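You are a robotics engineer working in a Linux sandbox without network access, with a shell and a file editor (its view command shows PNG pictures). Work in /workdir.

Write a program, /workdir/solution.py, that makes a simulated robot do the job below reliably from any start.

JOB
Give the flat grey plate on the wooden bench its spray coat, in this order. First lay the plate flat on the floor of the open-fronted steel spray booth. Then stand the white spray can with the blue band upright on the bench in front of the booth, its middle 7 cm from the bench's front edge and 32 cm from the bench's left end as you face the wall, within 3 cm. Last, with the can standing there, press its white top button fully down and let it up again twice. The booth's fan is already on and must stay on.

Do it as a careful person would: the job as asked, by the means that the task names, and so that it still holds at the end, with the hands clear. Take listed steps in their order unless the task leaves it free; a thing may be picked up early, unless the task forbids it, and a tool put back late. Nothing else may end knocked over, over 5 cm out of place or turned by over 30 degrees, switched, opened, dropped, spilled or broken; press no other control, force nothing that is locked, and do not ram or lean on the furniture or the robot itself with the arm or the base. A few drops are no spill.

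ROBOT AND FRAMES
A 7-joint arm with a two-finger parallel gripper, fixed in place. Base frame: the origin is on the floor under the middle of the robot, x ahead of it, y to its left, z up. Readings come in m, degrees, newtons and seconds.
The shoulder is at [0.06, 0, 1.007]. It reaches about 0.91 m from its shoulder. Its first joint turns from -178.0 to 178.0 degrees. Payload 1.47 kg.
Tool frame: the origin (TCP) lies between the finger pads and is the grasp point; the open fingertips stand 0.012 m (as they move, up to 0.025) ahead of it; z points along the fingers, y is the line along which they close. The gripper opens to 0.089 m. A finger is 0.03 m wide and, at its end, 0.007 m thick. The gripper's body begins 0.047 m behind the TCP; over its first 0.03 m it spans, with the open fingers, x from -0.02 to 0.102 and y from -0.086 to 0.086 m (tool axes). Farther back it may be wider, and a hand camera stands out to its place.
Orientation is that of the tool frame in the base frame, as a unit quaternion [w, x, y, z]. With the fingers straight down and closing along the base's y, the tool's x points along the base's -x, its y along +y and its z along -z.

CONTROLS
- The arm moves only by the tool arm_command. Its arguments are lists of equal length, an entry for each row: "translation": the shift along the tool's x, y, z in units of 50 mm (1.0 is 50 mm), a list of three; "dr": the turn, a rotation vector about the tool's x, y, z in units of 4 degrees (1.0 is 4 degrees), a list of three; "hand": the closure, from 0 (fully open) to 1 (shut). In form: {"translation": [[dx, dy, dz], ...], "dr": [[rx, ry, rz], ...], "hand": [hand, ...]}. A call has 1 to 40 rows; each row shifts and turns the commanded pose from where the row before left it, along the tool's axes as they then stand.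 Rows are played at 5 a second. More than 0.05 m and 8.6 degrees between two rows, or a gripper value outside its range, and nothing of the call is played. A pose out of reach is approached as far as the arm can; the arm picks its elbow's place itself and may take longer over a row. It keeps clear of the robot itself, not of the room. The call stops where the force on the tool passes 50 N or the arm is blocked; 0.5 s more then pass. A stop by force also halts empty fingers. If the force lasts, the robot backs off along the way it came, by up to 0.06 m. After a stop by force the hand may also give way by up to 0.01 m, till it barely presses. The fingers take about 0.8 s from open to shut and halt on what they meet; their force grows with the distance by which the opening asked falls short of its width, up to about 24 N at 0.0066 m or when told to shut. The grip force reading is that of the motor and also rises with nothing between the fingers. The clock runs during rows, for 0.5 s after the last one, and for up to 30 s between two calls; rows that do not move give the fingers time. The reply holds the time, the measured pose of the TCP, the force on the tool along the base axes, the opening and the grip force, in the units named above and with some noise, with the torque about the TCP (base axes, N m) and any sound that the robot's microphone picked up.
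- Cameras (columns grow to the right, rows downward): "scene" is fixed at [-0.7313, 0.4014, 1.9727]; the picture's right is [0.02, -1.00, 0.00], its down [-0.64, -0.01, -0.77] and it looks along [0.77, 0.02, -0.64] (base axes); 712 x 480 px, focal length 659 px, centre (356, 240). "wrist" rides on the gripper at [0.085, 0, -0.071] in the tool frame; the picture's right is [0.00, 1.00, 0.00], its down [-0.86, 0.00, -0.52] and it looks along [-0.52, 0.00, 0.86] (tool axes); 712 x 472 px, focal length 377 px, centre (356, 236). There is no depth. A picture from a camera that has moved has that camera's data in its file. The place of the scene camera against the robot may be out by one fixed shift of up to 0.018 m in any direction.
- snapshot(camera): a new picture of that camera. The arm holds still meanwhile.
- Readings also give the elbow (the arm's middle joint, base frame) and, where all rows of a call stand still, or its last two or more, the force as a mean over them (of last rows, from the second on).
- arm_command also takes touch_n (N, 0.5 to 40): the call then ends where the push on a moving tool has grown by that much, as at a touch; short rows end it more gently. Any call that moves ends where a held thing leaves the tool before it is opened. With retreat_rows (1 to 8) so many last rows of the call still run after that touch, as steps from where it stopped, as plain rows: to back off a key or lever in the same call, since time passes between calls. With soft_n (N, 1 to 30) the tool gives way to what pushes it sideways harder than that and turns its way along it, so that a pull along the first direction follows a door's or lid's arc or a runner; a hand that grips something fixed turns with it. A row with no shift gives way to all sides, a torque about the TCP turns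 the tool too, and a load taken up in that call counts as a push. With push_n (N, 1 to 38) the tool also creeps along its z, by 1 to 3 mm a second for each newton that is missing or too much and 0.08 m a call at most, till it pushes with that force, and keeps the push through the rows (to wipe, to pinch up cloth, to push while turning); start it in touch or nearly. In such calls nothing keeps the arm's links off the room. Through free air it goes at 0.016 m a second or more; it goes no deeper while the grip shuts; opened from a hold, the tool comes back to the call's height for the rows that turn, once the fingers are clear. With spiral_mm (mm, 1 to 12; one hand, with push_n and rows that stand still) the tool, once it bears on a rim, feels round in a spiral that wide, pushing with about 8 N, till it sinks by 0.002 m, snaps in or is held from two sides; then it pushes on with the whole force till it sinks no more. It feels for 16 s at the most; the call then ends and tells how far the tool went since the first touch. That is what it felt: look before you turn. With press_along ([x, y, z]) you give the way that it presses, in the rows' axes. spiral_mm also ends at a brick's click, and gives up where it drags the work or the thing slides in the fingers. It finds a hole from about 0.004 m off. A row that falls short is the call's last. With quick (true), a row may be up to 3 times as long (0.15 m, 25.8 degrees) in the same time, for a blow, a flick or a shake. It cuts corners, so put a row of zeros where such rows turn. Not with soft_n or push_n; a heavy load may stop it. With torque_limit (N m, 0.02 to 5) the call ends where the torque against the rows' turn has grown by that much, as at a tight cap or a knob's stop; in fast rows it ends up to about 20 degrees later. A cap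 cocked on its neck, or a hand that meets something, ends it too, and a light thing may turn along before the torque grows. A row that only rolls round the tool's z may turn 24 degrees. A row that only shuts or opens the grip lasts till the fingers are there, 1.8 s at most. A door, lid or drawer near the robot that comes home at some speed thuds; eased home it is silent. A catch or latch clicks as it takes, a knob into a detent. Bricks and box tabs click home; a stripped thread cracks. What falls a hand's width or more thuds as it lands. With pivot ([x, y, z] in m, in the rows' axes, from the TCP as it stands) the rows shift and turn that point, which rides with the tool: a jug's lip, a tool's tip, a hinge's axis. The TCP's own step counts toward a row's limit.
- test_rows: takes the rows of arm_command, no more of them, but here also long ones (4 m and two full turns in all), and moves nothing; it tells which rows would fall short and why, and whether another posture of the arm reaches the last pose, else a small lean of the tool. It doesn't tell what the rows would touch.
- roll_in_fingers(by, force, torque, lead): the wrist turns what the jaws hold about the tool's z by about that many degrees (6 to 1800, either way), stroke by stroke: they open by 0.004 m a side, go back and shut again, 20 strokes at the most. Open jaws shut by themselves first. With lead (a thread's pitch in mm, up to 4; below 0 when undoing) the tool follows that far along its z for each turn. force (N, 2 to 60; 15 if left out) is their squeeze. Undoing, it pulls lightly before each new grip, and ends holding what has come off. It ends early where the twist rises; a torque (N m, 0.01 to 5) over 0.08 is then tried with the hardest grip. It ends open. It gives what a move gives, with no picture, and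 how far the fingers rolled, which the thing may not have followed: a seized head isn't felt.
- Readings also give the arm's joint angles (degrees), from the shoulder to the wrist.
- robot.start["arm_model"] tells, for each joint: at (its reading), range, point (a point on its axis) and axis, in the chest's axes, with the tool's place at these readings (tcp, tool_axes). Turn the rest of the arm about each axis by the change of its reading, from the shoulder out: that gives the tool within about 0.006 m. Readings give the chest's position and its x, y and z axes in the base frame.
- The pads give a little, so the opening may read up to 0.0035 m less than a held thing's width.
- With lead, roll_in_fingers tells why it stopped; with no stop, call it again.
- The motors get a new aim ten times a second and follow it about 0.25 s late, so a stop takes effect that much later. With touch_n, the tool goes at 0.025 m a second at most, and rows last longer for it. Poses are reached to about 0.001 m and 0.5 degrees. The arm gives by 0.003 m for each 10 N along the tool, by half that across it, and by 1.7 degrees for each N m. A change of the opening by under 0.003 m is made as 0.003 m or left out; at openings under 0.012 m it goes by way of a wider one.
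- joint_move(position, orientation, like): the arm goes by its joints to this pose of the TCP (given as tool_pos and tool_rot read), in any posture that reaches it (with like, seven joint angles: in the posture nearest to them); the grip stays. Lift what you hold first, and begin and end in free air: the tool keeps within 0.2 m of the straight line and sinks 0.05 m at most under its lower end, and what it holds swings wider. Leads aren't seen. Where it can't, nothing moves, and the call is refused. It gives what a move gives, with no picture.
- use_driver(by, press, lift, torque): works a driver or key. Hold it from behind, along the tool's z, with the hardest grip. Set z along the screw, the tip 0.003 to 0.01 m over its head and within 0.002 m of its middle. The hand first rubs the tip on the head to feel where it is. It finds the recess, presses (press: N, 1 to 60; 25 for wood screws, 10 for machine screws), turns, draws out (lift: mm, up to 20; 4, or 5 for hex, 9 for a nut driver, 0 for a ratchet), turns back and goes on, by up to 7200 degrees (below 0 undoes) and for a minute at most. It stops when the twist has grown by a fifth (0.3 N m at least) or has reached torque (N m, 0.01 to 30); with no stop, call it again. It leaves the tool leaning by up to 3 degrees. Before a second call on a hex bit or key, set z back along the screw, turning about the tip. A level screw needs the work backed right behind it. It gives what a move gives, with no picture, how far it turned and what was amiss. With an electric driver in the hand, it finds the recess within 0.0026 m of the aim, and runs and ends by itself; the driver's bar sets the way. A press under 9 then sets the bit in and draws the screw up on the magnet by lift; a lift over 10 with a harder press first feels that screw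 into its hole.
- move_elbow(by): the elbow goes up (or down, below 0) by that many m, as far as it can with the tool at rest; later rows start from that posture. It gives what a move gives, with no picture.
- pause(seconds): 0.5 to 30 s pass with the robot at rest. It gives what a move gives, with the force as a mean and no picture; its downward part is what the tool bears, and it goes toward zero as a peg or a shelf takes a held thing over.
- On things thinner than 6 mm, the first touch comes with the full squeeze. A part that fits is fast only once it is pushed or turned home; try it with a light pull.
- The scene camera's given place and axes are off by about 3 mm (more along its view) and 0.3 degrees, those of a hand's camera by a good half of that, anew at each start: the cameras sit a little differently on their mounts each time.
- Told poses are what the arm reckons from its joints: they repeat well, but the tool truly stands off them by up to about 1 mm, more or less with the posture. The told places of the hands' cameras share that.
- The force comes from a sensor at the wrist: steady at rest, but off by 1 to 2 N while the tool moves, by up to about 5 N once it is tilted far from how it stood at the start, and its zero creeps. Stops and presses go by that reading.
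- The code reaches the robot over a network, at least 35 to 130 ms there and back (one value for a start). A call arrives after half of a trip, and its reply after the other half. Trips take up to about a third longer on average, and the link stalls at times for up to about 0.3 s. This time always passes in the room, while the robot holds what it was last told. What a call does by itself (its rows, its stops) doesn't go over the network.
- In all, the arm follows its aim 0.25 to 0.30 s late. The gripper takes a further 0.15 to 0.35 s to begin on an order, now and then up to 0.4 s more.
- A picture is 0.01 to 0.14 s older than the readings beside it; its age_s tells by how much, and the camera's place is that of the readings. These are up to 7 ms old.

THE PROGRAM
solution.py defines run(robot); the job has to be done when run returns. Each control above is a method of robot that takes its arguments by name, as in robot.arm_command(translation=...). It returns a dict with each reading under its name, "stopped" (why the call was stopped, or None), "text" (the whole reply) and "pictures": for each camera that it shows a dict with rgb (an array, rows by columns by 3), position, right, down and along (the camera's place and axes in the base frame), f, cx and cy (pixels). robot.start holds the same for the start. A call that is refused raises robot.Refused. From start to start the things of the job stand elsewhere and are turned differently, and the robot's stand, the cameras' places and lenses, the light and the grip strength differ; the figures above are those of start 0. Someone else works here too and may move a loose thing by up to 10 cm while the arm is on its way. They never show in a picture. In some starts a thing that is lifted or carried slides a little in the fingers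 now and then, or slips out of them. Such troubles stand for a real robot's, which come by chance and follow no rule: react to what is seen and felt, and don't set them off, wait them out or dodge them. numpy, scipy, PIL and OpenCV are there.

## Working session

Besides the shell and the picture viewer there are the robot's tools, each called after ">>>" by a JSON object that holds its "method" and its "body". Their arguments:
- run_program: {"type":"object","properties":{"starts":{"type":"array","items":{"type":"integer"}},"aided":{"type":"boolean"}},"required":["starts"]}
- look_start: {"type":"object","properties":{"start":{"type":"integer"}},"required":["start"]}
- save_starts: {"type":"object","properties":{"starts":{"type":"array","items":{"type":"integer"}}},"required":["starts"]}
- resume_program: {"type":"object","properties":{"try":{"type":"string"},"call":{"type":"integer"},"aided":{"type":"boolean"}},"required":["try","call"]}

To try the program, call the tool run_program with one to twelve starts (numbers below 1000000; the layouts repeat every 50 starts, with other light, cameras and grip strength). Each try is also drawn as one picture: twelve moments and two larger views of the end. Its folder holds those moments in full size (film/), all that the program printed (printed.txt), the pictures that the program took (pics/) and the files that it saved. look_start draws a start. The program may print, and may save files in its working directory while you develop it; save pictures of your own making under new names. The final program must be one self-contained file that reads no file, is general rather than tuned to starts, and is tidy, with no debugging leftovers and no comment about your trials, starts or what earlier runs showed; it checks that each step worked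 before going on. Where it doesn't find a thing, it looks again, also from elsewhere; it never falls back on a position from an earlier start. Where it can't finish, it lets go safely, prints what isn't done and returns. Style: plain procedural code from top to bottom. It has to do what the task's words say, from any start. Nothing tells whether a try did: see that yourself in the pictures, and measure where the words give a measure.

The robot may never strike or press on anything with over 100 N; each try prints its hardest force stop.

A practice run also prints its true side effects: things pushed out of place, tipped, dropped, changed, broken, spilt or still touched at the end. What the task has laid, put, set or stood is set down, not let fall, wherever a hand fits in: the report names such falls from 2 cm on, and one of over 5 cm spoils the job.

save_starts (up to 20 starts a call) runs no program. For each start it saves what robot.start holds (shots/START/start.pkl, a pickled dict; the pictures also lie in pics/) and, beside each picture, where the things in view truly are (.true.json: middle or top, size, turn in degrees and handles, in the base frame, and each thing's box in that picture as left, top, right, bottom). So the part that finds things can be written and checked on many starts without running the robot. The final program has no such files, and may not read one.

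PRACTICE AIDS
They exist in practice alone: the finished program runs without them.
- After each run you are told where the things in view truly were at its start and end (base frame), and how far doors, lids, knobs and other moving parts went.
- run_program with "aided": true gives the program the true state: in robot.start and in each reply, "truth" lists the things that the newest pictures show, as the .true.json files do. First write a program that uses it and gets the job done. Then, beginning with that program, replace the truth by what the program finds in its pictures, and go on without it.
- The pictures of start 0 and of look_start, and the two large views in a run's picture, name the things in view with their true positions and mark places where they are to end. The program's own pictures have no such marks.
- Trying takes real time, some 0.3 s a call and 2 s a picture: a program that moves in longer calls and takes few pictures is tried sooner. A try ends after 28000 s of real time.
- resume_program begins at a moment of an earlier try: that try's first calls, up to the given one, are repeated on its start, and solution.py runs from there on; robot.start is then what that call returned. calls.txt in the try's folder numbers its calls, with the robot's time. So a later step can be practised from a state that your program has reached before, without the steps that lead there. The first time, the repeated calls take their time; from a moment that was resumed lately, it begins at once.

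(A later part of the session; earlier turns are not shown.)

```bash
cd /workdir/dev; wc -l p*.py; cat p1_head.py; cat p4_job.py
```

```text
  117 p1_head.py
  324 p2_arm.py
  245 p2_old.py
  384 p3_see.py
  358 p4_job.py
 1428 total
"""Give the grey plate its spray coat: plate into the booth, can onto its spot, two presses.

All places are in the bench frame: the origin is the front left corner of the bench top,
u runs along the front edge, v toward the wall, z up. A tool pose is
[u, v, z, yaw, lean]: the fingers close along a level line, the camera side of the
hand faces yaw (degrees from u), and the fingers lean that way by lean degrees.
A station is a pose followed by the seven joint angles that reach it.
"""
from contextlib import suppress
from types import SimpleNamespace

import cv2
import numpy as np
from scipy import ndimage
from scipy.optimize import least_squares
from scipy.sparse.csgraph import dijkstra
from scipy.spatial.transform import Rotation

# The furniture, as boxes (low corner, high corner).
BENCH_HEIGHT = 0.90
BENCH = ((0.0, 0.0, -0.04), (1.30, 0.61, 0.0))
BOOTH = ((0.07, 0.18, 0.0), (0.57, 0.58, 0.394))
CABINET = ((0.80, 0.24, 0.0), (1.22, 0.56, 0.37))
BOOTH_ROOF = ((0.07, 0.18, 0.39), (0.57, 0.58, 0.394))
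WALL = ((-1.0, 0.62, 0.0), (1.6, 0.7, 1.0))
BOOTH_FLOOR = 0.004
FURNITURE_EDGES = [
    ((0, 0, -0.002), (1.30, 0, -0.002)), ((0, 0, 0), (0, 0.3, 0)), ((1.30, 0, 0), (1.30, 0.3, 0)),
    ((0.07, 0.18, 0.002), (0.57, 0.18, 0.002)), ((0.07, 0.18, 0), (0.07, 0.18, 0.3)),
    ((0.57, 0.18, 0), (0.57, 0.18, 0.3)), ((0.57, 0.18, 0), (0.57, 0.5, 0)),
    ((0.80, 0.24, 0), (1.22, 0.24, 0)), ((0.80, 0.24, 0), (0.80, 0.5, 0)),
]
# Warmth, yellowness and brightness of each kind of surface: three means, then three spreads.
SURFACE_LOOKS = np.array([
    (0.55, 1.00, 0.45, 0.18, 0.05, 0.20),   # anything else
    (0.63, 1.03, 0.74, 0.06, 0.03, 0.14),   # wood
    (0.22, 1.04, 0.33, 0.12, 0.04, 0.18),   # inside of the booth
    (0.45, 1.04, 0.43, 0.20, 0.05, 0.15),   # outside of the booth
    (0.28, 1.02, 0.72, 0.15, 0.03, 0.22),   # cabinet
    (0.72, 1.13, 0.70, 0.06, 0.04, 0.18),   # wall
])
FIXTURES = [
    ((-0.02, 0.0, -0.9), (1.32, 0.61, 0.0)),      # bench
    ((0.07, 0.18, 0.0), (0.075, 0.6, 0.4)),       # booth, left wall
    ((0.565, 0.18, 0.0), (0.57, 0.6, 0.4)),       # booth, right wall
    ((0.07, 0.18, 0.388), (0.57, 0.6, 2.0)),      # booth, roof and all above it
    ((0.18, 0.165, 0.39), (0.45, 0.3, 0.5)),      # fan panel
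    ((0.36, 0.135, 0.41), (0.44, 0.2, 0.47)),     # fan switch
    ((0.797, 0.218, 0.0), (1.22, 0.6, 2.0)),      # cabinet with its door and button
    ((1.13, 0.14, 0.14), (1.21, 0.3, 0.32)),      # cabinet handle
    ((-1.0, 0.54, -0.9), (2.0, 1.0, 2.0)),        # wall
    ((-1.0, -2.0, -0.9), (-0.06, 1.0, 2.0)),      # neighbours on the left
    ((1.36, -2.0, -0.9), (2.0, 1.0, 2.0)),        # neighbours on the right
]

# The things of the job and where they go.
PLATE_LENGTH, PLATE_WIDTH, PLATE_HEIGHT, PLATE_BEVEL = 0.130, 0.085, 0.008, 0.003
CAN_WEIGHT = 3.7
CAN_RADIUS, BAND_LOW, BAND_HIGH, CAN_SHOULDER = 0.033, 0.124, 0.150, 0.161
NECK_RADIUS, NECK_HEIGHT = 0.014, 0.184
BUTTON_RADIUS, BUTTON_TOP, BUTTON_TRAVEL = 0.008, 0.204, 0.004
PLATE_SPOT = np.array([0.33, 0.355])
CAN_SPOT = np.array([0.32, 0.07])
PLATE_ZONE = np.array([(0.18, 0.26), (0.46, 0.46)])
PARKING_PLACES = np.array([(0.09, 0.085), (0.19, 0.075), (0.685, 0.27), (0.95, 0.08)])
SURVEY_STOPS = np.array([(0.26, 0.08), (0.47, 0.08), (0.685, 0.19), (0.88, 0.08), (1.1, 0.1)])
BENCH_MIDDLE = np.array([0.685, 0.09])
CLUTTER_HEIGHT = 0.105
CARRY_HEIGHT = 0.017
PLATE_LOOK_HEIGHT = 0.035
TRIES = 15

# The arm: each link's offset and twist, how readings become angles, and the joints' ranges.
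LINK_OFFSETS = np.array([(0, 0, 0), (0, 0, 0), (0, -0.293, 0), (0.0525, 0, 0),
                         (0.0775, -0.3425, 0), (0, 0, 0), (0.076, 0.097, 0)])
LINK_TWISTS = Rotation.from_euler("x", [[0], [-90], [90], [90], [90], [90], [-90]], degrees=True).as_matrix()
JOINT_SIGNS = np.array([1, 1, 1, -1, 1, 1, 1])
JOINT_ZEROS = np.array([0, 0, 0, 180, 0, 0, 0])
JOINT_LOW = np.array([-168, -95, -168, 30, -168, 15, -168])
JOINT_HIGH = np.array([168, 95, 168, 166, 168, 165, 168])
FLANGE_TO_TCP = 0.15
SHOULDER_AHEAD = 0.06
MAST = [((-0.10, 0.17, 0.7), (-0.10, 0.17, 1.5), 0.025)]
MAST += [((-0.07, y, 1.51), (-0.07, y, 1.51), 0.052) for y in (0.115, 0.17, 0.225)]
OPEN_GAP, TIP_OPEN, TIP_SHUT = 0.0888, 0.012, 0.025
OPEN, PLATE_CLOSURE, CAN_CLOSURE, SHUT = 0.0, 0.15, 0.40, 1.0
WIDE_DETOURS = (-0.12, -0.32, 0.0, -60, -25), (0.12, 0.08, 0.25, 60, 15)
NARROW_DETOURS = (-0.05, -0.06, -0.03, -20, -12), (0.05, 0.04, 0.04, 20, 12)

# Balls that cover the arm from the elbow on: link (7 is the tool), middle, radius.
ARM_BALLS = [
    (2, (0.0525, 0, 0), 0.06), (3, (0, 0, 0.06), 0.062), (3, (0.06, -0.06, 0.045), 0.058),
    (3, (0.0775, -0.13, 0), 0.055), (4, (0, 0, -0.16), 0.052), (4, (0, -0.03, -0.11), 0.048),
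    (4, (0, -0.05, -0.055), 0.042), (4, (0, -0.05, 0), 0.048), (5, (0, 0, 0), 0.052),
    (5, (0.04, 0, 0), 0.054), (5, (0.076, 0, 0), 0.05), (5, (0.076, 0.05, 0), 0.046),
    (7, (0, 0, -0.16), 0.05), (7, (0, 0, -0.12), 0.042), (7, (0, 0.025, -0.08), 0.032),
    (7, (0, -0.025, -0.08), 0.032), (7, (0, 0.064, -0.055), 0.022), (7, (0, -0.064, -0.055), 0.022),
    (7, (0.087, 0, -0.078), 0.026), (7, (0.06, 0, -0.11), 0.018), (7, (-0.042, 0, -0.10), 0.024),
]
FINGER_BALLS = [(7, (0, 0.047, -0.003), 0.017), (7, (0, -0.047, -0.003), 0.017)]

# The hand camera in the tool frame, the open fingers' inner edges, and the pixels that a finger hides.
CAMERA_PLACE = np.array([0.085, 0, -0.071])
CAMERA_AXES = np.array([(0, 1, 0), (-0.856, 0, -0.517), (-0.517, 0, 0.856)])
FINGER_EDGES = [((0.012, 0.0444, 0.010), (-0.010, 0.0444, 0.010)),
                ((-0.0137, 0.0444, 0.004), (-0.0137, 0.0444, -0.014)),
                ((0.016, 0.047, 0.009), (0.016, 0.051, 0.009))]
FINGER_OUTLINE = np.array([(152, 54), (192, 54), (285, 185), (356, 210), (356, 240), (150, 240), (128, 135)])

cell = SimpleNamespace()
rng = np.random.default_rng(0)


class Trouble(Exception):
    """A step did not work out."""


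# ---------------------------------------------------------------- looking round

def apart(first, second):
    return np.linalg.norm(first[:2] - second[:2])


def obstacles():
    """The loose things that the empty hand has to keep off; until the can is found, it may stand anywhere."""
    if cell.can is None:
        return [(BENCH[0], (*BENCH[1][:2], BUTTON_TOP + PLATE_HEIGHT), 0.0)]
    return cell.clutter + [(cell.can[:3], cell.can[:3] + (0, 0, 0.175), CAN_RADIUS + 0.008 * leans(cell.can))]


def survey(point):
    """Look down on a point of the bench from above everything that stands on it; failing that, from here."""
    ways = np.array([(back, yaw, lean) for back in (0.04, 0.09, 0.16, 0.28) for yaw in range(45, 136, 15) for lean in (28, 42)])
    poses = [(*(point[:2] - back * heading(yaw)[:2]), 0.3, yaw, lean) for back, yaw, lean in ways]
    with suppress(Trouble):
        travel(poses, np.abs(ways - (0.07, 90, 42)) @ (8, 0.015, 0.02), obstacles())
    return look()


def seek(fits_in, expected, name):
    """Look for a thing from here, from above where it should be, from along the bench, and with the scene camera."""
    found = find(fits_in, [look()], expected)
    for point in [expected] + sorted(SURVEY_STOPS, key=lambda stop: apart(stop, expected)):
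        if found is None:
            found = find(fits_in, [survey(point)], expected)
    if found is None:
        found = find(fits_in, [look("scene")], expected)
    if found is None:
        raise Trouble(f"the {name} is nowhere to be seen")
    return found


def find_bench():
    """Find the bench from where the hand stands; if need be, draw it in and turn its camera. Return the views."""
    scene, views = look("scene"), [look()]
    turn = 60 * np.sign(cell.reading["joint angles"][6])
    for _ in range(3):
        guess_bench([scene] + views)
        if fit_bench(views):
            return scene, views
        pose = tool_pose()
        pose[:2] = (cell.shoulder + 0.24 * heading(bearing(pose)))[:2]
        play([pose, pose + (0, 0, 0, turn, 0)], 0.03, 6)
        views.append(look())
    raise Trouble("the bench is nowhere to be seen")


def get_bearings():
    """Find the bench, sharpen it from above, and note the can and what else stands about."""
    scene, first_views = find_bench()
    views = [survey(stop) for stop in SURVEY_STOPS]
    if not (calibrate_camera(first_views + views) and fit_bench(first_views + views)):
        raise Trouble("the bench does not look as expected")
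    can = find(can_fits, views)
    if can is None:
        glimpse = find(can_fits, first_views + [scene])
        can = seek(can_fits, can_at(BENCH_MIDDLE) if glimpse is None else glimpse, "can")
    cell.can, cell.plate = can, np.r_[can[:2], 0, 0]  # the plate is first looked for under the can
    cell.clutter = find_clutter(views, lambda points: np.linalg.norm(points[..., :2] - can[:2], axis=-1) < 0.125)


def take_stock():
    """With the can out of the way, find the plate and note anew what stands round it."""
    views = [survey(stop) for stop in sorted([*SURVEY_STOPS, cell.plate], key=lambda stop: stop[0])]
    can, plate = find(can_fits, views, cell.can), find(plate_fits, views)
    cell.can = cell.can if can is None else can
    cell.plate = seek(plate_fits, cell.plate, "plate") if plate is None else plate

    def belongs(points):
        local = (points - cell.plate[:3]) @ np.array([heading(cell.plate[3]), heading(cell.plate[3] + 90)]).T
        on_plate = (np.abs(local) < (PLATE_LENGTH / 2 + 0.012, PLATE_WIDTH / 2 + 0.012)).all(-1)
        return on_plate | (np.linalg.norm(points[..., :2] - cell.can[:2], axis=-1) < 0.1)

    cell.clutter = find_clutter(views, belongs)


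# ---------------------------------------------------------------- carrying

def holds(width):
    return abs(cell.reading["finger_gap"] - width) < 0.004


def lift(width, rise):
    """Lift what is gripped; say whether the fingers hold something of that width throughout."""
    return holds(width) and not play([shifted(tool_pose(), up=rise)], 0.004, 4) and holds(width)


def carry(route):
    """Carry the load low over the bench in short steps; say whether it got there without a slip or a touch."""
    gap, usual = cell.reading["finger_gap"], resting_force()
    for station in route:
        if not hop(station) or abs(cell.reading["finger_gap"] - gap) > 0.002:
            return False
        if np.linalg.norm(cell.reading["wrist_force"] - usual) > 2 and np.linalg.norm(resting_force() - usual) > 2:
            return False
        usual += 0.2 * (cell.reading["wrist_force"] - usual)
    return True


def set_down():
    """Lower the hand until what it holds is borne from below, and open."""
    if cell.reading["finger_gap"] > OPEN_GAP * (1 - cell.hand) + 0.004:
        play([shifted(tool_pose(), up=-CARRY_HEIGHT - 0.01)], 0.002, 4, touch_n=3)
    set_hand(OPEN)


# ---------------------------------------------------------------- the can

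def can_grip(foot, yaw, lean):
    """The slanted grip on the can's band, with the top passing between the palm and the camera."""
    return shifted(np.r_[foot[:2], np.clip(foot[2], 0, CARRY_HEIGHT) + 0.132, yaw, lean], along=-0.009)


def backed_off(grip):
    """The pose behind a grip on the can from which the fingers clear its top."""
    return shifted(grip, along=-0.105 / np.cos(np.radians(grip[4])))


def reach_can():
    """Bring the open fingers round the can; say whether it stood still meanwhile."""
    turns = np.arange(-120, 121, 15)
    slants = (48,) if leans(cell.can) else (35, 48)
    grips = np.array([can_grip(cell.can, bearing(cell.can) + turn, lean) for lean in slants for turn in turns])
    dislikes = 0.003 * np.abs(grips[:, 3] - bearing(cell.can)) + 0.03 * grips[:, 4]
    over = travel([backed_off(grip) for grip in grips], dislikes, obstacles(), (grips, cell.clutter))
    for back, allowed in ((0.07, 0.02), (0.0, 0.005)):
        seen = find(can_fits, [look()], cell.can)
        if seen is None or apart(seen, cell.can) > allowed:
            play([over], 0.015, 4)
            cell.can = seek(can_fits, cell.can, "can")
            return False
        cell.can = seen
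        if not slide_to(shifted(can_grip(cell.can, *over[3:]), along=-back), cell.clutter):
            play([over], 0.015, 4)
            return False
    return True


def under_held_can():
    return np.r_[shifted(tool_pose(), along=0.009)[:2], 0]


def route_with_can(spots, keep_off):
    """A level route for the lifted can to one of the spots, the earlier ones preferred."""
    place, axes = tool_frame()
    load = [(7, (under_held_can() + (0, 0, height) - place) @ axes, CAN_RADIUS) for height in (0.045, 0.1, 0.16)]
    turns = np.arange(-120, 121, 15)
    poses = np.array([can_grip(np.r_[spot, 0], bearing(spot) + turn, tool_pose()[4]) for spot in spots for turn in turns])
    then = [backed_off(pose) for pose in poses], cell.clutter
    poses[:, 2] = place[2]
    return plan_route(poses, 1.5 * np.repeat(range(len(spots)), len(turns)), cell.clutter + keep_off, load, then)


def carry_can(spots, keep_off):
    """Grip the can and carry it. If it slides down by the plate it is lifted again, so as not to be left on its edge."""
    unloaded, first_rise = resting_force()[2], CARRY_HEIGHT - np.clip(cell.can[2], 0, PLATE_HEIGHT)
    set_hand(CAN_CLOSURE)
    for rise in (first_rise, 0.008, 0.007, 0.007):
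        if not lift(2 * CAN_RADIUS, rise):
            return
        arrived = unloaded - resting_force()[2] > 0.6 * CAN_WEIGHT and carry(route_with_can(spots, keep_off))
        if arrived or apart(under_held_can(), cell.plate) > 0.16:
            return


def move_can(spots, tolerance, keep_off=()):
    """Stand the can on one of the spots, taking it anew until it is seen to stand there."""
    for tries_left in range(TRIES, -1, -1):
        if min(apart(cell.can, spot) for spot in spots) < tolerance:
            return
        if not (tries_left and reach_can()):
            continue
        carry_can(spots, list(keep_off))
        set_down()
        cell.can = can_at(under_held_can())
        play([backed_off(tool_pose())], 0.015, 4)
        cell.can = seek(can_fits, cell.can, "can")
    raise Trouble("the can could not be brought to its place")


def park_can():
    """Take the can well away from the plate and its way into the booth, without passing over its own spot."""
    spots = [spot for spot in PARKING_PLACES if apart(spot, cell.plate) > 0.27 and (spot[0] < 0.8 or cell.plate[0] < spot[0])]
    own_spot = [(np.r_[CAN_SPOT, 0], np.r_[CAN_SPOT, 0.05], 0.005)] if apart(cell.can, CAN_SPOT) > 0.05 else []
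    move_can(spots, 0.05, own_spot)


# ---------------------------------------------------------------- the plate

def plate_grip(plate, yaw, lean, offset):
    """The grip across the plate's width, offset along it, with the fingertips on the ground.

    yaw only picks one of the ways round.
    """
    yaw += wrap(plate[3] - yaw, 180)
    tips = TIP_OPEN * np.cos(np.radians(lean)) + 0.014 * abs(np.sin(np.radians(lean)))
    middle = plate[:3] + offset * heading(yaw)
    return np.r_[middle[:2], floor_under(middle) + tips, yaw, lean]


def booth_task(lean, offset):
    """What the planner needs to bring the plate, held with that lean and offset, over its spot."""
    yaws = bearing(PLATE_SPOT) + np.arange(-165, 166, 15)
    lows = np.array([plate_grip(np.r_[PLATE_SPOT, 0, yaw], yaw, lean, offset) for yaw in yaws])
    load = [(7, (along - offset, aside, 0) @ tool_axes((0, 0, 0, 0, lean)), 0.012)
            for along in (-0.055, 0, 0.055) for aside in (-0.033, 0.033)]
    then = lows + (0, 0, PLATE_LOOK_HEIGHT, 0, 0), obstacles()
    return lows + (0, 0, CARRY_HEIGHT - BOOTH_FLOOR, 0, 0), np.zeros(len(lows)), obstacles(), load, then


def reach_plate():
    """Bring the open fingers down on both sides of the plate; return the grip's lean and offset, or None."""
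    costs = {lean: min(goals_at(*booth_task(lean, 0))[1], default=np.inf) + 0.08 * abs(lean) for lean in (0, 10, -10, 20, -20)}
    ways = [(bearing(cell.plate) + turn, lean, offset) for turn in (0, 180, -180) for lean in costs
            for offset in (0, 0.018, -0.018, 0.035, -0.035)] * 2
    grips = np.array([plate_grip(cell.plate, *way) for way in ways])
    low = np.arange(len(ways)) < len(ways) / 2
    overs = grips + np.outer(np.where(low, PLATE_LOOK_HEIGHT, 0.13), (0, 0, 1, 0, 0))
    dislikes = np.array([costs[lean] + 40 * abs(offset) for _, lean, offset in ways]) + 1.5 * low
    over = travel(overs, dislikes, obstacles(), (grips, obstacles()))
    hold = ways[np.linalg.norm(overs - over, axis=1).argmin()][1:]
    for _ in range(4):
        seen = find(plate_fits, [look()], cell.plate)
        if seen is None or apart(seen, cell.plate) > 0.02 or abs(wrap(seen[3] - cell.plate[3], 180)) > 8:
            play([over], 0.015, 4)
            cell.plate = seek(plate_fits, cell.plate, "plate")
            return None
        cell.plate, grip = seen, plate_grip(seen, over[3], *hold)
        off = tool_pose() - grip
        if abs(off[:3] @ heading(grip[3] + 90)) < 0.0015 and abs(off[3]) < 1.5 and np.linalg.norm(off[:3]) < 0.025:
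            play([shifted(grip, up=-0.005)], 0.002, 4, touch_n=3)
            if tool_pose()[2] < grip[2] + 0.0035:
                play([shifted(tool_pose(), up=0.002)], 0.002, 4)
                return hold
        if not slide_to(shifted(grip, up=0.018), obstacles()):
            break
    play([over], 0.015, 4)
    return None


def plate_is_laid():
    """Whether the whole plate lies well inside the booth."""
    low, high = plate_bounds(cell.plate)
    return (low > PLATE_ZONE[0]).all() and (high < PLATE_ZONE[1]).all()


def lay_plate():
    """Lay the plate on the booth's floor, taking it anew until it is seen to lie there."""
    for tries_left in range(TRIES, -1, -1):
        if plate_is_laid():
            return
        hold = tries_left and reach_plate()
        if not hold:
            continue
        set_hand(PLATE_CLOSURE)
        if lift(PLATE_WIDTH, CARRY_HEIGHT - floor_under(tool_pose())):
            carry(plan_route(*booth_task(*hold)))
        set_down()
        play([shifted(tool_pose(), up=PLATE_LOOK_HEIGHT)], 0.006, 4)
        cell.plate = seek(plate_fits, tool_pose(), "plate")
    raise Trouble("the plate could not be brought into the booth")


# ---------------------------------------------------------------- the button

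def hover_over_button():
    """Hold the fingers straight over the button of the can, once that is seen to stand on its spot."""
    for _ in range(TRIES):
        move_can([CAN_SPOT], 0.015)
        yaws = bearing(cell.can) + np.arange(-120, 121, 15)
        lows = np.array([(*cell.can[:2], BUTTON_TOP + TIP_SHUT - 0.01, yaw, 0) for yaw in yaws])
        over = travel(lows + (0, 0, 0.05, 0, 0), np.zeros(len(lows)), obstacles(), (lows, []))
        cell.can = seek(can_fits, cell.can, "can")
        if apart(cell.can, tool_pose()) < 0.006 and apart(cell.can, CAN_SPOT) < 0.02:
            return np.r_[cell.can[:2], over[2:]]
    raise Trouble("the can does not stay on its spot")


def push_button(over):
    """Push the button down step by step until it sinks no more, and let it up; say if it went all the way."""
    top = BUTTON_TOP + TIP_SHUT
    above = np.r_[over[:2], top + 0.004, over[3:]]
    for _ in range(2):
        play([above], 0.01, 4)
    unloaded, depths = resting_force()[2], [top - tool_pose()[2]] * 2
    for _ in range(18):
        cell.reading = cell.robot.arm_command(translation=[[0, 0, 0.05], [0, 0, 0], [0, 0, 0]],
                                              dr=[[0, 0, 0]] * 3, hand=[SHUT] * 3)
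        depths.append(top - tool_pose()[2])
        push = cell.reading["wrist_force"][2] - unloaded
        down = 0.7 * BUTTON_TRAVEL < depths[-1] < 2.5 * BUTTON_TRAVEL and push > 12
        if down and depths[-1] - depths[-3] < 0.0004:
            break
        if push > 41 or depths[-1] > 2.5 * BUTTON_TRAVEL or cell.reading["stopped"]:
            break
    play([shifted(tool_pose(), up=0.0025 * len(depths))], 0.005, 4)
    return down


def spray():
    """Press the button fully down and let it up again, twice."""
    for _ in range(4):
        over = hover_over_button()
        set_hand(SHUT)
        while cell.presses < 2 and push_button(over):
            cell.presses += 1
        play([over], 0.01, 4)
        set_hand(OPEN)
        cell.can = seek(can_fits, cell.can, "can")
        if cell.presses == 2:
            return
    raise Trouble("the button does not go fully down")


# ---------------------------------------------------------------- the job

def arrange(tolerance):
    """Get the plate into the booth, then the can onto its spot; start again if the plate has been moved meanwhile."""
    for _ in range(3):
        if not plate_is_laid():
            park_can()
            take_stock()
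            lay_plate()
        move_can([CAN_SPOT], tolerance)
        cell.plate = seek(plate_fits, cell.plate, "plate")
        if plate_is_laid():
            return
    raise Trouble("the plate does not stay in the booth")


def let_go():
    """Set down whatever is held and draw the hand back."""
    if cell.hand in (PLATE_CLOSURE, CAN_CLOSURE):
        set_down()
    if hasattr(cell, "origin"):
        slide_to(shifted(tool_pose(), along=-0.08), [])


def run(robot):
    cell.robot, cell.reading, cell.hand, cell.presses = robot, robot.start, OPEN, 0
    cell.camera_shift, cell.can, cell.plate, cell.clutter, cell.refused = np.zeros(3), None, None, [], []
    try:
        get_bearings()
        arrange(0.015)
        spray()
        arrange(0.022)
        survey(BENCH_MIDDLE)
        print("Done: the plate lies in the booth, the can stands on its spot, and its button was pressed twice.")
    except (Trouble, robot.Refused) as trouble:
        let_go()
        steps = {"lay the plate in the booth": cell.plate is not None and plate_is_laid(),
                 "stand the can on its spot": cell.can is not None and apart(cell.can, CAN_SPOT) < 0.022,
                 "press the button twice": cell.presses == 2}
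        left = [step for step, done in steps.items() if not done]
        print(f"Stopped because {trouble}. Not done: {'; '.join(left) or 'the final check'}.")
```

```bash
cd /workdir/dev; cat p2_arm.py; cat mk.sh fk.sh
```

```text
# ---------------------------------------------------------------- geometry and planning

def wrap(angle, period=360):
    return (angle + period / 2) % period - period / 2


def heading(yaw):
    return np.array([np.cos(np.radians(yaw)), np.sin(np.radians(yaw)), 0.0])


def tool_axes(pose):
    pose = np.asarray(pose, float)
    angles = np.stack([pose[..., 3], -pose[..., 4], np.full(pose.shape[:-1], 180.0)], -1)
    return Rotation.from_euler("ZYX", angles, degrees=True).as_matrix()


def shifted(pose, along=0.0, up=0.0):
    """The pose moved along its fingers and upward."""
    return np.r_[pose[:3] + along * tool_axes(pose)[:, 2] + (0, 0, up), pose[3:]]


def set_bench(corner, yaw):
    """Place the bench frame in the robot's base frame."""
    cell.origin, cell.yaw = np.array([corner[0], corner[1], BENCH_HEIGHT]), yaw
    cell.axes = Rotation.from_euler("z", yaw, degrees=True).as_matrix()
    cell.shoulder = to_bench(np.array(cell.reading["chest position"]) + (SHOULDER_AHEAD, 0, 0))


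def to_bench(point):
    return (np.asarray(point, float) - cell.origin) @ cell.axes


def bearing(point):
    """The direction from the shoulder to a point."""
    return np.degrees(np.arctan2(point[1] - cell.shoulder[1], point[0] - cell.shoulder[0]))


def tool_frame():
    w, x, y, z = cell.reading["tool_rot"]
    return to_bench(cell.reading["tool_pos"]), cell.axes.T @ Rotation.from_quat([x, y, z, w]).as_matrix()


def tool_pose():
    """The measured pose, its yaw counted the way the last joint is wound."""
    place, axes = tool_frame()
    yaw = np.degrees(np.arctan2(axes[0, 1], -axes[1, 1]))
    lean = np.degrees(np.arctan2(axes[2, 0], -axes[2, 2]))
    wound = bearing(place) - cell.reading["joint angles"][6]
    return np.r_[place, wound + wrap(yaw - wound), lean]


def present_station():
    return np.r_[tool_pose(), cell.reading["joint angles"]]


def link_frames(joints):
    """Origins and axes of the seven links and the tool, for many postures at once."""
    angles = np.radians(JOINT_ZEROS + JOINT_SIGNS * joints)
    spin = np.zeros(joints.shape + (3, 3))
    spin[..., 0, 0] = spin[..., 1, 1] = np.cos(angles)
    spin[..., 1, 0] = np.sin(angles)
    spin[..., 0, 1] = -spin[..., 1, 0]
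    spin[..., 2, 2] = 1
    origin, axes = np.tile(cell.shoulder, (len(joints), 1)), cell.axes.T
    origins, frames = [], []
    for k in range(7):
        origin = origin + axes @ LINK_OFFSETS[k]
        axes = axes @ LINK_TWISTS[k] @ spin[:, k]
        origins.append(origin)
        frames.append(axes)
    return np.stack(origins + [origin + FLANGE_TO_TCP * axes[:, :, 2]], 1), np.stack(frames + [axes], 1)


def follow(joints, poses, rounds):
    """The postures that reach the poses with the least joint motion, and by how much they miss."""
    wanted = tool_axes(poses)
    for _ in range(rounds):
        origins, frames = link_frames(joints)
        turn = Rotation.from_matrix(wanted @ frames[:, 7].transpose(0, 2, 1)).as_rotvec()
        error = np.hstack([poses[:, :3] - origins[:, 7], turn])
        axes = frames[:, :7, :, 2] * JOINT_SIGNS[:, None]
        rates = np.concatenate([np.cross(axes, origins[:, 7:] - origins[:, :7]), axes], 2)
        gram = rates.transpose(0, 2, 1) @ rates + 1e-4 * np.eye(6)
        step = np.degrees(rates @ np.linalg.solve(gram, error[..., None]))[..., 0]
        joints = joints + step / np.maximum(1, np.abs(step).max(1, keepdims=True) / 25)
    return joints, np.linalg.norm(error[:, :3], axis=1) + 0.2 * np.linalg.norm(turn, axis=1)


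def clearance(joints, things, load=()):
    """The least distance from the arm and its load to the room, for many postures.

    Things are rounded boxes (low corner, high corner, radius); the load is a list of balls.
    """
    origins, frames = link_frames(joints)
    links, middles, radii = (np.array(column) for column in zip(*ARM_BALLS, *FINGER_BALLS, *load))
    points = origins[:, links] + np.einsum("nbij,bj->nbi", frames[:, links], middles)
    robot = [(to_bench(low), to_bench(high), radius) for low, high, radius in MAST]
    robot.append((cell.shoulder - (0, 0, 1), cell.shoulder, 0.07))
    solids = [(*box, 0.0) for box in FIXTURES] + robot + list(things)
    low, high, rounding = (np.array(column) for column in zip(*solids))
    outside = np.maximum(np.maximum(low - points[:, :, None], points[:, :, None] - high), 0)
    gaps = np.sqrt(np.einsum("nbsi,nbsi->nbs", outside, outside)) - rounding - radii[:, None]
    gaps[:, len(ARM_BALLS):, 0] = 1.0  # fingers and load may come down to the bench
    return gaps.min((1, 2))


def joint_room(joints):
    return np.minimum(joints - JOINT_LOW, JOINT_HIGH - joints).min(1)


def strain(joints, miss, things, load=(), least_gap=0.007):
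    """How cramped postures are; infinite where unusable.

    An easy posture has clearance, room in the joints, the elbow up and the wrist away from the first axis.
    """
    gap, room = clearance(joints, things, load), joint_room(joints)
    origins = link_frames(joints)[0] - cell.shoulder
    elbow_rise, wrist_out = origins[:, 3, 2], np.hypot(origins[:, 4, 0], origins[:, 4, 1])
    shunned = [(15 - np.abs(joints - posture).max(1)) / 3 for posture in cell.refused]
    tightness = (np.maximum(0.05 - gap, 0) / 0.022) ** 2
    shortfalls = [tightness, (22 - room) / 15, (0.15 - elbow_rise) / 0.15, (0.15 - wrist_out) / 0.03, *shunned]
    usable = (gap > least_gap) & (room > 0) & (wrist_out > 0.075) & (miss < 0.002)
    return np.where(usable, (np.maximum(shortfalls, 0) ** 2).sum(0), np.inf)


def slide(joints, firsts, lasts, things, least_gap=0.007):
    """The greatest strain on short straight moves in rows, where the arm places its elbow itself."""
    worst = np.zeros(len(joints))
    for share in (0.25, 0.5, 0.75, 1):
        joints, miss = follow(joints, firsts + share * (lasts - firsts), 3)
        worst = np.maximum(worst, strain(joints, miss, things, least_gap=least_gap))
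    return worst


def swing_elbow(joints):
    return joints + rng.normal(0, (35, 0, 30, 0, 15, 0, 15), joints.shape)


def goals_at(poses, dislikes, things, load=(), then=None, variety=0.8):
    """Stations of low cost at the poses, with the elbow in various places, and their costs.

    then gives, for each pose, the end of the straight move that is to follow, and the things to mind on it.
    """
    poses = np.array(poses, float)
    wrists = poses[:, :3] - 0.25 * tool_axes(poses)[:, :, 2]
    out = bearing(poses.T) + wrap(bearing(wrists.T) - bearing(poses.T))
    joints = np.tile([0.0, -10, 0, 110, 0, 80, 0], (len(poses), 1))
    joints[:, 0], joints[:, 6] = wrap(out + cell.yaw), out - poses[:, 3]
    joints = follow(joints, poses, 14)[0]
    which = np.tile(np.arange(len(poses)), max(10, 600 // len(poses)))
    joints, miss = follow(swing_elbow(joints[which]), poses[which], 9)
    costs = strain(joints, miss, things, load)
    if then is not None:
        costs = np.maximum(costs, slide(joints, poses[which], np.array(then[0])[which], then[1]))
    costs += np.array(dislikes)[which]
    best = np.argsort(costs + rng.uniform(0, variety, len(costs)))[:40]
    best = best[np.isfinite(costs[best])]
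    return np.c_[poses[which], joints][best], costs[best]


def leg_length(step):
    """The length of a step between stations, with turns of the tool and the joints counted as way."""
    way = np.linalg.norm(step[..., :3], axis=-1) + 0.0015 * np.abs(step[..., 3:5]).sum(-1)
    return np.maximum(way, 0.003 * np.abs(step[..., 5:]).max(-1))


def make_leg(first, last, things, load, least_gap):
    """Closely spaced stations on the straight line between two stations, and the cost of that way."""
    count = int(leg_length(last - first) / 0.022) + 1
    stations = np.linspace(first, last, count + 1)
    stations[:, 5:], miss = follow(stations[:, 5:], stations[:, :5], 5)
    steps = leg_length(np.diff(stations, axis=0))
    cost = steps @ (1 + strain(stations[1:, 5:], miss[1:], things, load, least_gap)) + 0.05
    return stations[1:], cost if steps.max() < 0.04 else np.inf


def scatter(stations, spread, load):
    """Stations at random detours from the given ones; a load stays level and over the bench."""
    count = len(stations)
    detours = rng.uniform(*spread, (count, 5)) * (rng.random((count, 5)) < (0.5, 0.8, 0.6, 0.5, 0.4))
    vias = np.c_[stations[:, :5] + detours * ((1, 1, 0, 1, 0) if load else 1), stations[:, 5:]]
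    if load:
        vias[:, 1] = np.maximum(vias[:, 1], rng.uniform(0.04, 0.09, count))
    vias[::2, 5:] = swing_elbow(vias[::2, 5:])
    vias[:, 5:], miss = follow(vias[:, 5:], vias[:, :5], 9)
    return vias[miss < 0.002]


def search_route(here, vias, goals, goal_costs, things, load):
    """The cost and the stations of a cheap way over the vias to one of the goals.

    Legs are tested as they are needed, and the longer the search takes, the shorter the legs it tries.
    """
    least_gap = min(0.007, clearance(here[None, 5:], things, load)[0] - 0.002)
    nodes = np.vstack([here, goals, vias])
    strains = np.r_[0, strain(nodes[1:, 5:], 0, things, load)]
    nodes, strains = nodes[np.isfinite(strains)], strains[np.isfinite(strains)]
    lengths = leg_length(nodes[:, None] - nodes)
    hopes = lengths * (1.2 + (strains[:, None] + strains) / 2) + 0.05
    known, tested, legs = np.full(hopes.shape, np.inf), np.zeros(hopes.shape, bool), {}
    for turn in range(150):
        settle = turn >= 50 and np.isfinite(dijkstra(known, indices=0)[1:len(goals) + 1].min())
        guesses = np.where(tested | settle, known, hopes + (1 + turn / 4) * lengths ** 2)
        totals, before = dijkstra(guesses, indices=0, return_predecessors=True)
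        totals = totals[1:len(goals) + 1] + goal_costs
        if not np.isfinite(totals.min()):
            break
        path = [1 + totals.argmin()]
        while path[0]:
            path.insert(0, before[path[0]])
        pairs = list(zip(path, path[1:]))
        if all(tested[pair] for pair in pairs):
            return totals.min(), np.vstack([legs[pair] for pair in pairs])
        for pair in set(pairs) - set(legs):
            tested[pair] = True
            legs[pair], known[pair] = make_leg(*nodes[list(pair)], things, load, least_gap)
    return np.inf, []


def plan_route(poses, dislikes, things, load=(), then=None):
    """Stations up to the best of the poses that can be reached; none if there is no free way."""
    here = present_station()
    for variety in (0.8, 3, 10, 30):
        goals, costs = goals_at(poses, dislikes, things, load, then, variety)
        if not len(goals):
            continue
        shares = rng.uniform(-0.3, 1.3, (700, 1)) + rng.normal(0, 0.25, (700, 1)) * (np.arange(12) >= 3)
        vias = scatter(here + (rng.choice(goals, 700) - here) * shares.clip(0, 1), WIDE_DETOURS, load)
        best = search_route(here, vias, goals, costs, things, load)
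        if not len(best[1]):
            continue
        for _ in range(3):
            vias = np.vstack([best[1], scatter(rng.choice(np.vstack([here, best[1]]), 250), NARROW_DETOURS, load)])
            best = min(best, search_route(here, vias, goals, costs, things, load), key=lambda found: found[0])
        return best[1]
    return []


def next_stop(route, things):
    """How many stations of the route the arm can cover in one short, free move of its joints."""
    joints = np.array(cell.reading["joint angles"])
    for count in range(min(len(route), 7), 1, -1):
        if clearance(np.linspace(joints, route[count - 1, 5:], 2 * count), things).min() > 0.03:
            return count
    return 1


# ---------------------------------------------------------------- moving

def play(keys, step, turn, **options):
    """Move through key poses in rows of at most step metres and turn degrees; return why it stopped."""
    last, (place, axes) = tool_pose(), tool_frame()
    shifts, turns = [], []
    for key in keys:
        change = key - last
        count = int(max(np.linalg.norm(change[:3]) / step, np.linalg.norm(change[3:]) / turn)) + 1
        for k in range(1, count + 1):
            pose = last + change * k / count
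            shifts.append(((pose[:3] - place) @ axes / 0.05).tolist())
            turns.append((Rotation.from_matrix(axes.T @ tool_axes(pose)).as_rotvec(degrees=True) / 4).tolist())
            place, axes = pose[:3], tool_axes(pose)
        last = key
    shifts.append([0.0] * 3)
    turns.append([0.0] * 3)
    for k in range(0, len(shifts), 40):
        cell.reading = cell.robot.arm_command(translation=shifts[k:k + 40], dr=turns[k:k + 40],
                                              hand=[cell.hand] * len(shifts[k:k + 40]), **options)
        if cell.reading["stopped"] or "out of reach" in cell.reading["text"]:
            return cell.reading["stopped"] or "out of reach"
    return None


def set_hand(closure):
    cell.hand = closure
    cell.reading = cell.robot.arm_command(translation=[[0, 0, 0]] * 5, dr=[[0, 0, 0]] * 5, hand=[closure] * 5)


def resting_force():
    cell.reading = cell.robot.pause(seconds=0.5)
    return np.array(cell.reading["wrist_force"])


def slide_to(pose, things):
    """Move straight to a nearby pose if the way is free; say whether the hand got there."""
    free = slide(np.array([cell.reading["joint angles"]]), tool_pose()[None], pose[None], things, 0.002)
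    return np.isfinite(free[0]) and not play([pose], 0.012, 4)


def move_joints(station):
    """Go by the joints to a station; say whether the arm took on that posture."""
    x, y, z, w = Rotation.from_matrix(cell.axes @ tool_axes(station[:5])).as_quat().tolist()
    try:
        cell.reading = cell.robot.joint_move(position=(cell.origin + cell.axes @ station[:3]).tolist(),
                                             orientation=[w, x, y, z], like=station[5:].tolist())
    except cell.robot.Refused:
        return False
    return np.abs(cell.reading["joint angles"] - station[5:]).max() < 45


def hop(station):
    """Go to a nearby station; say whether the hand got there. A posture that the arm declines is shunned."""
    before = present_station()
    if not move_joints(station):
        cell.refused.append(station[5:])
        if joint_room(present_station()[None, 5:])[0] < -10:
            move_joints(before)
        return False
    return not cell.reading["stopped"]


def travel(poses, dislikes, things, then=None):
    """Take the empty hand on a free route to the best of the poses, and return that one."""
    for _ in range(5):
        route = plan_route(poses, dislikes, things, then=then)
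        while len(route):
            count = next_stop(route, things)
            if not hop(route[count - 1]):
                break
            if count == len(route):
                return route[-1, :5]
            route = route[count:]
    raise Trouble("the hand found no free way")


#!/bin/sh
cd /workdir/dev
if [ "$1" = final ]; then cat p1_head.py p2_arm.py p3_see.py p4_job.py > ../solution.py; else cat p1_head.py p2_arm.py p3_see.py p4_job.py dbg.py > ../solution.py; fi
python -m pyflakes ../solution.py 2>/dev/null; python -c "import ast;ast.parse(open('../solution.py').read())"
#!/bin/bash
export OMP_NUM_THREADS=1 OPENBLAS_NUM_THREADS=1; cd /workdir/dev; python -c "import lib"
python fake.py "$@" $(seq 0 14) > /tmp/f1 2>&1 & sleep 3; python fake.py "$@" $(seq 15 29) > /tmp/f2 2>&1; wait; cat /tmp/f1 /tmp/f2
```

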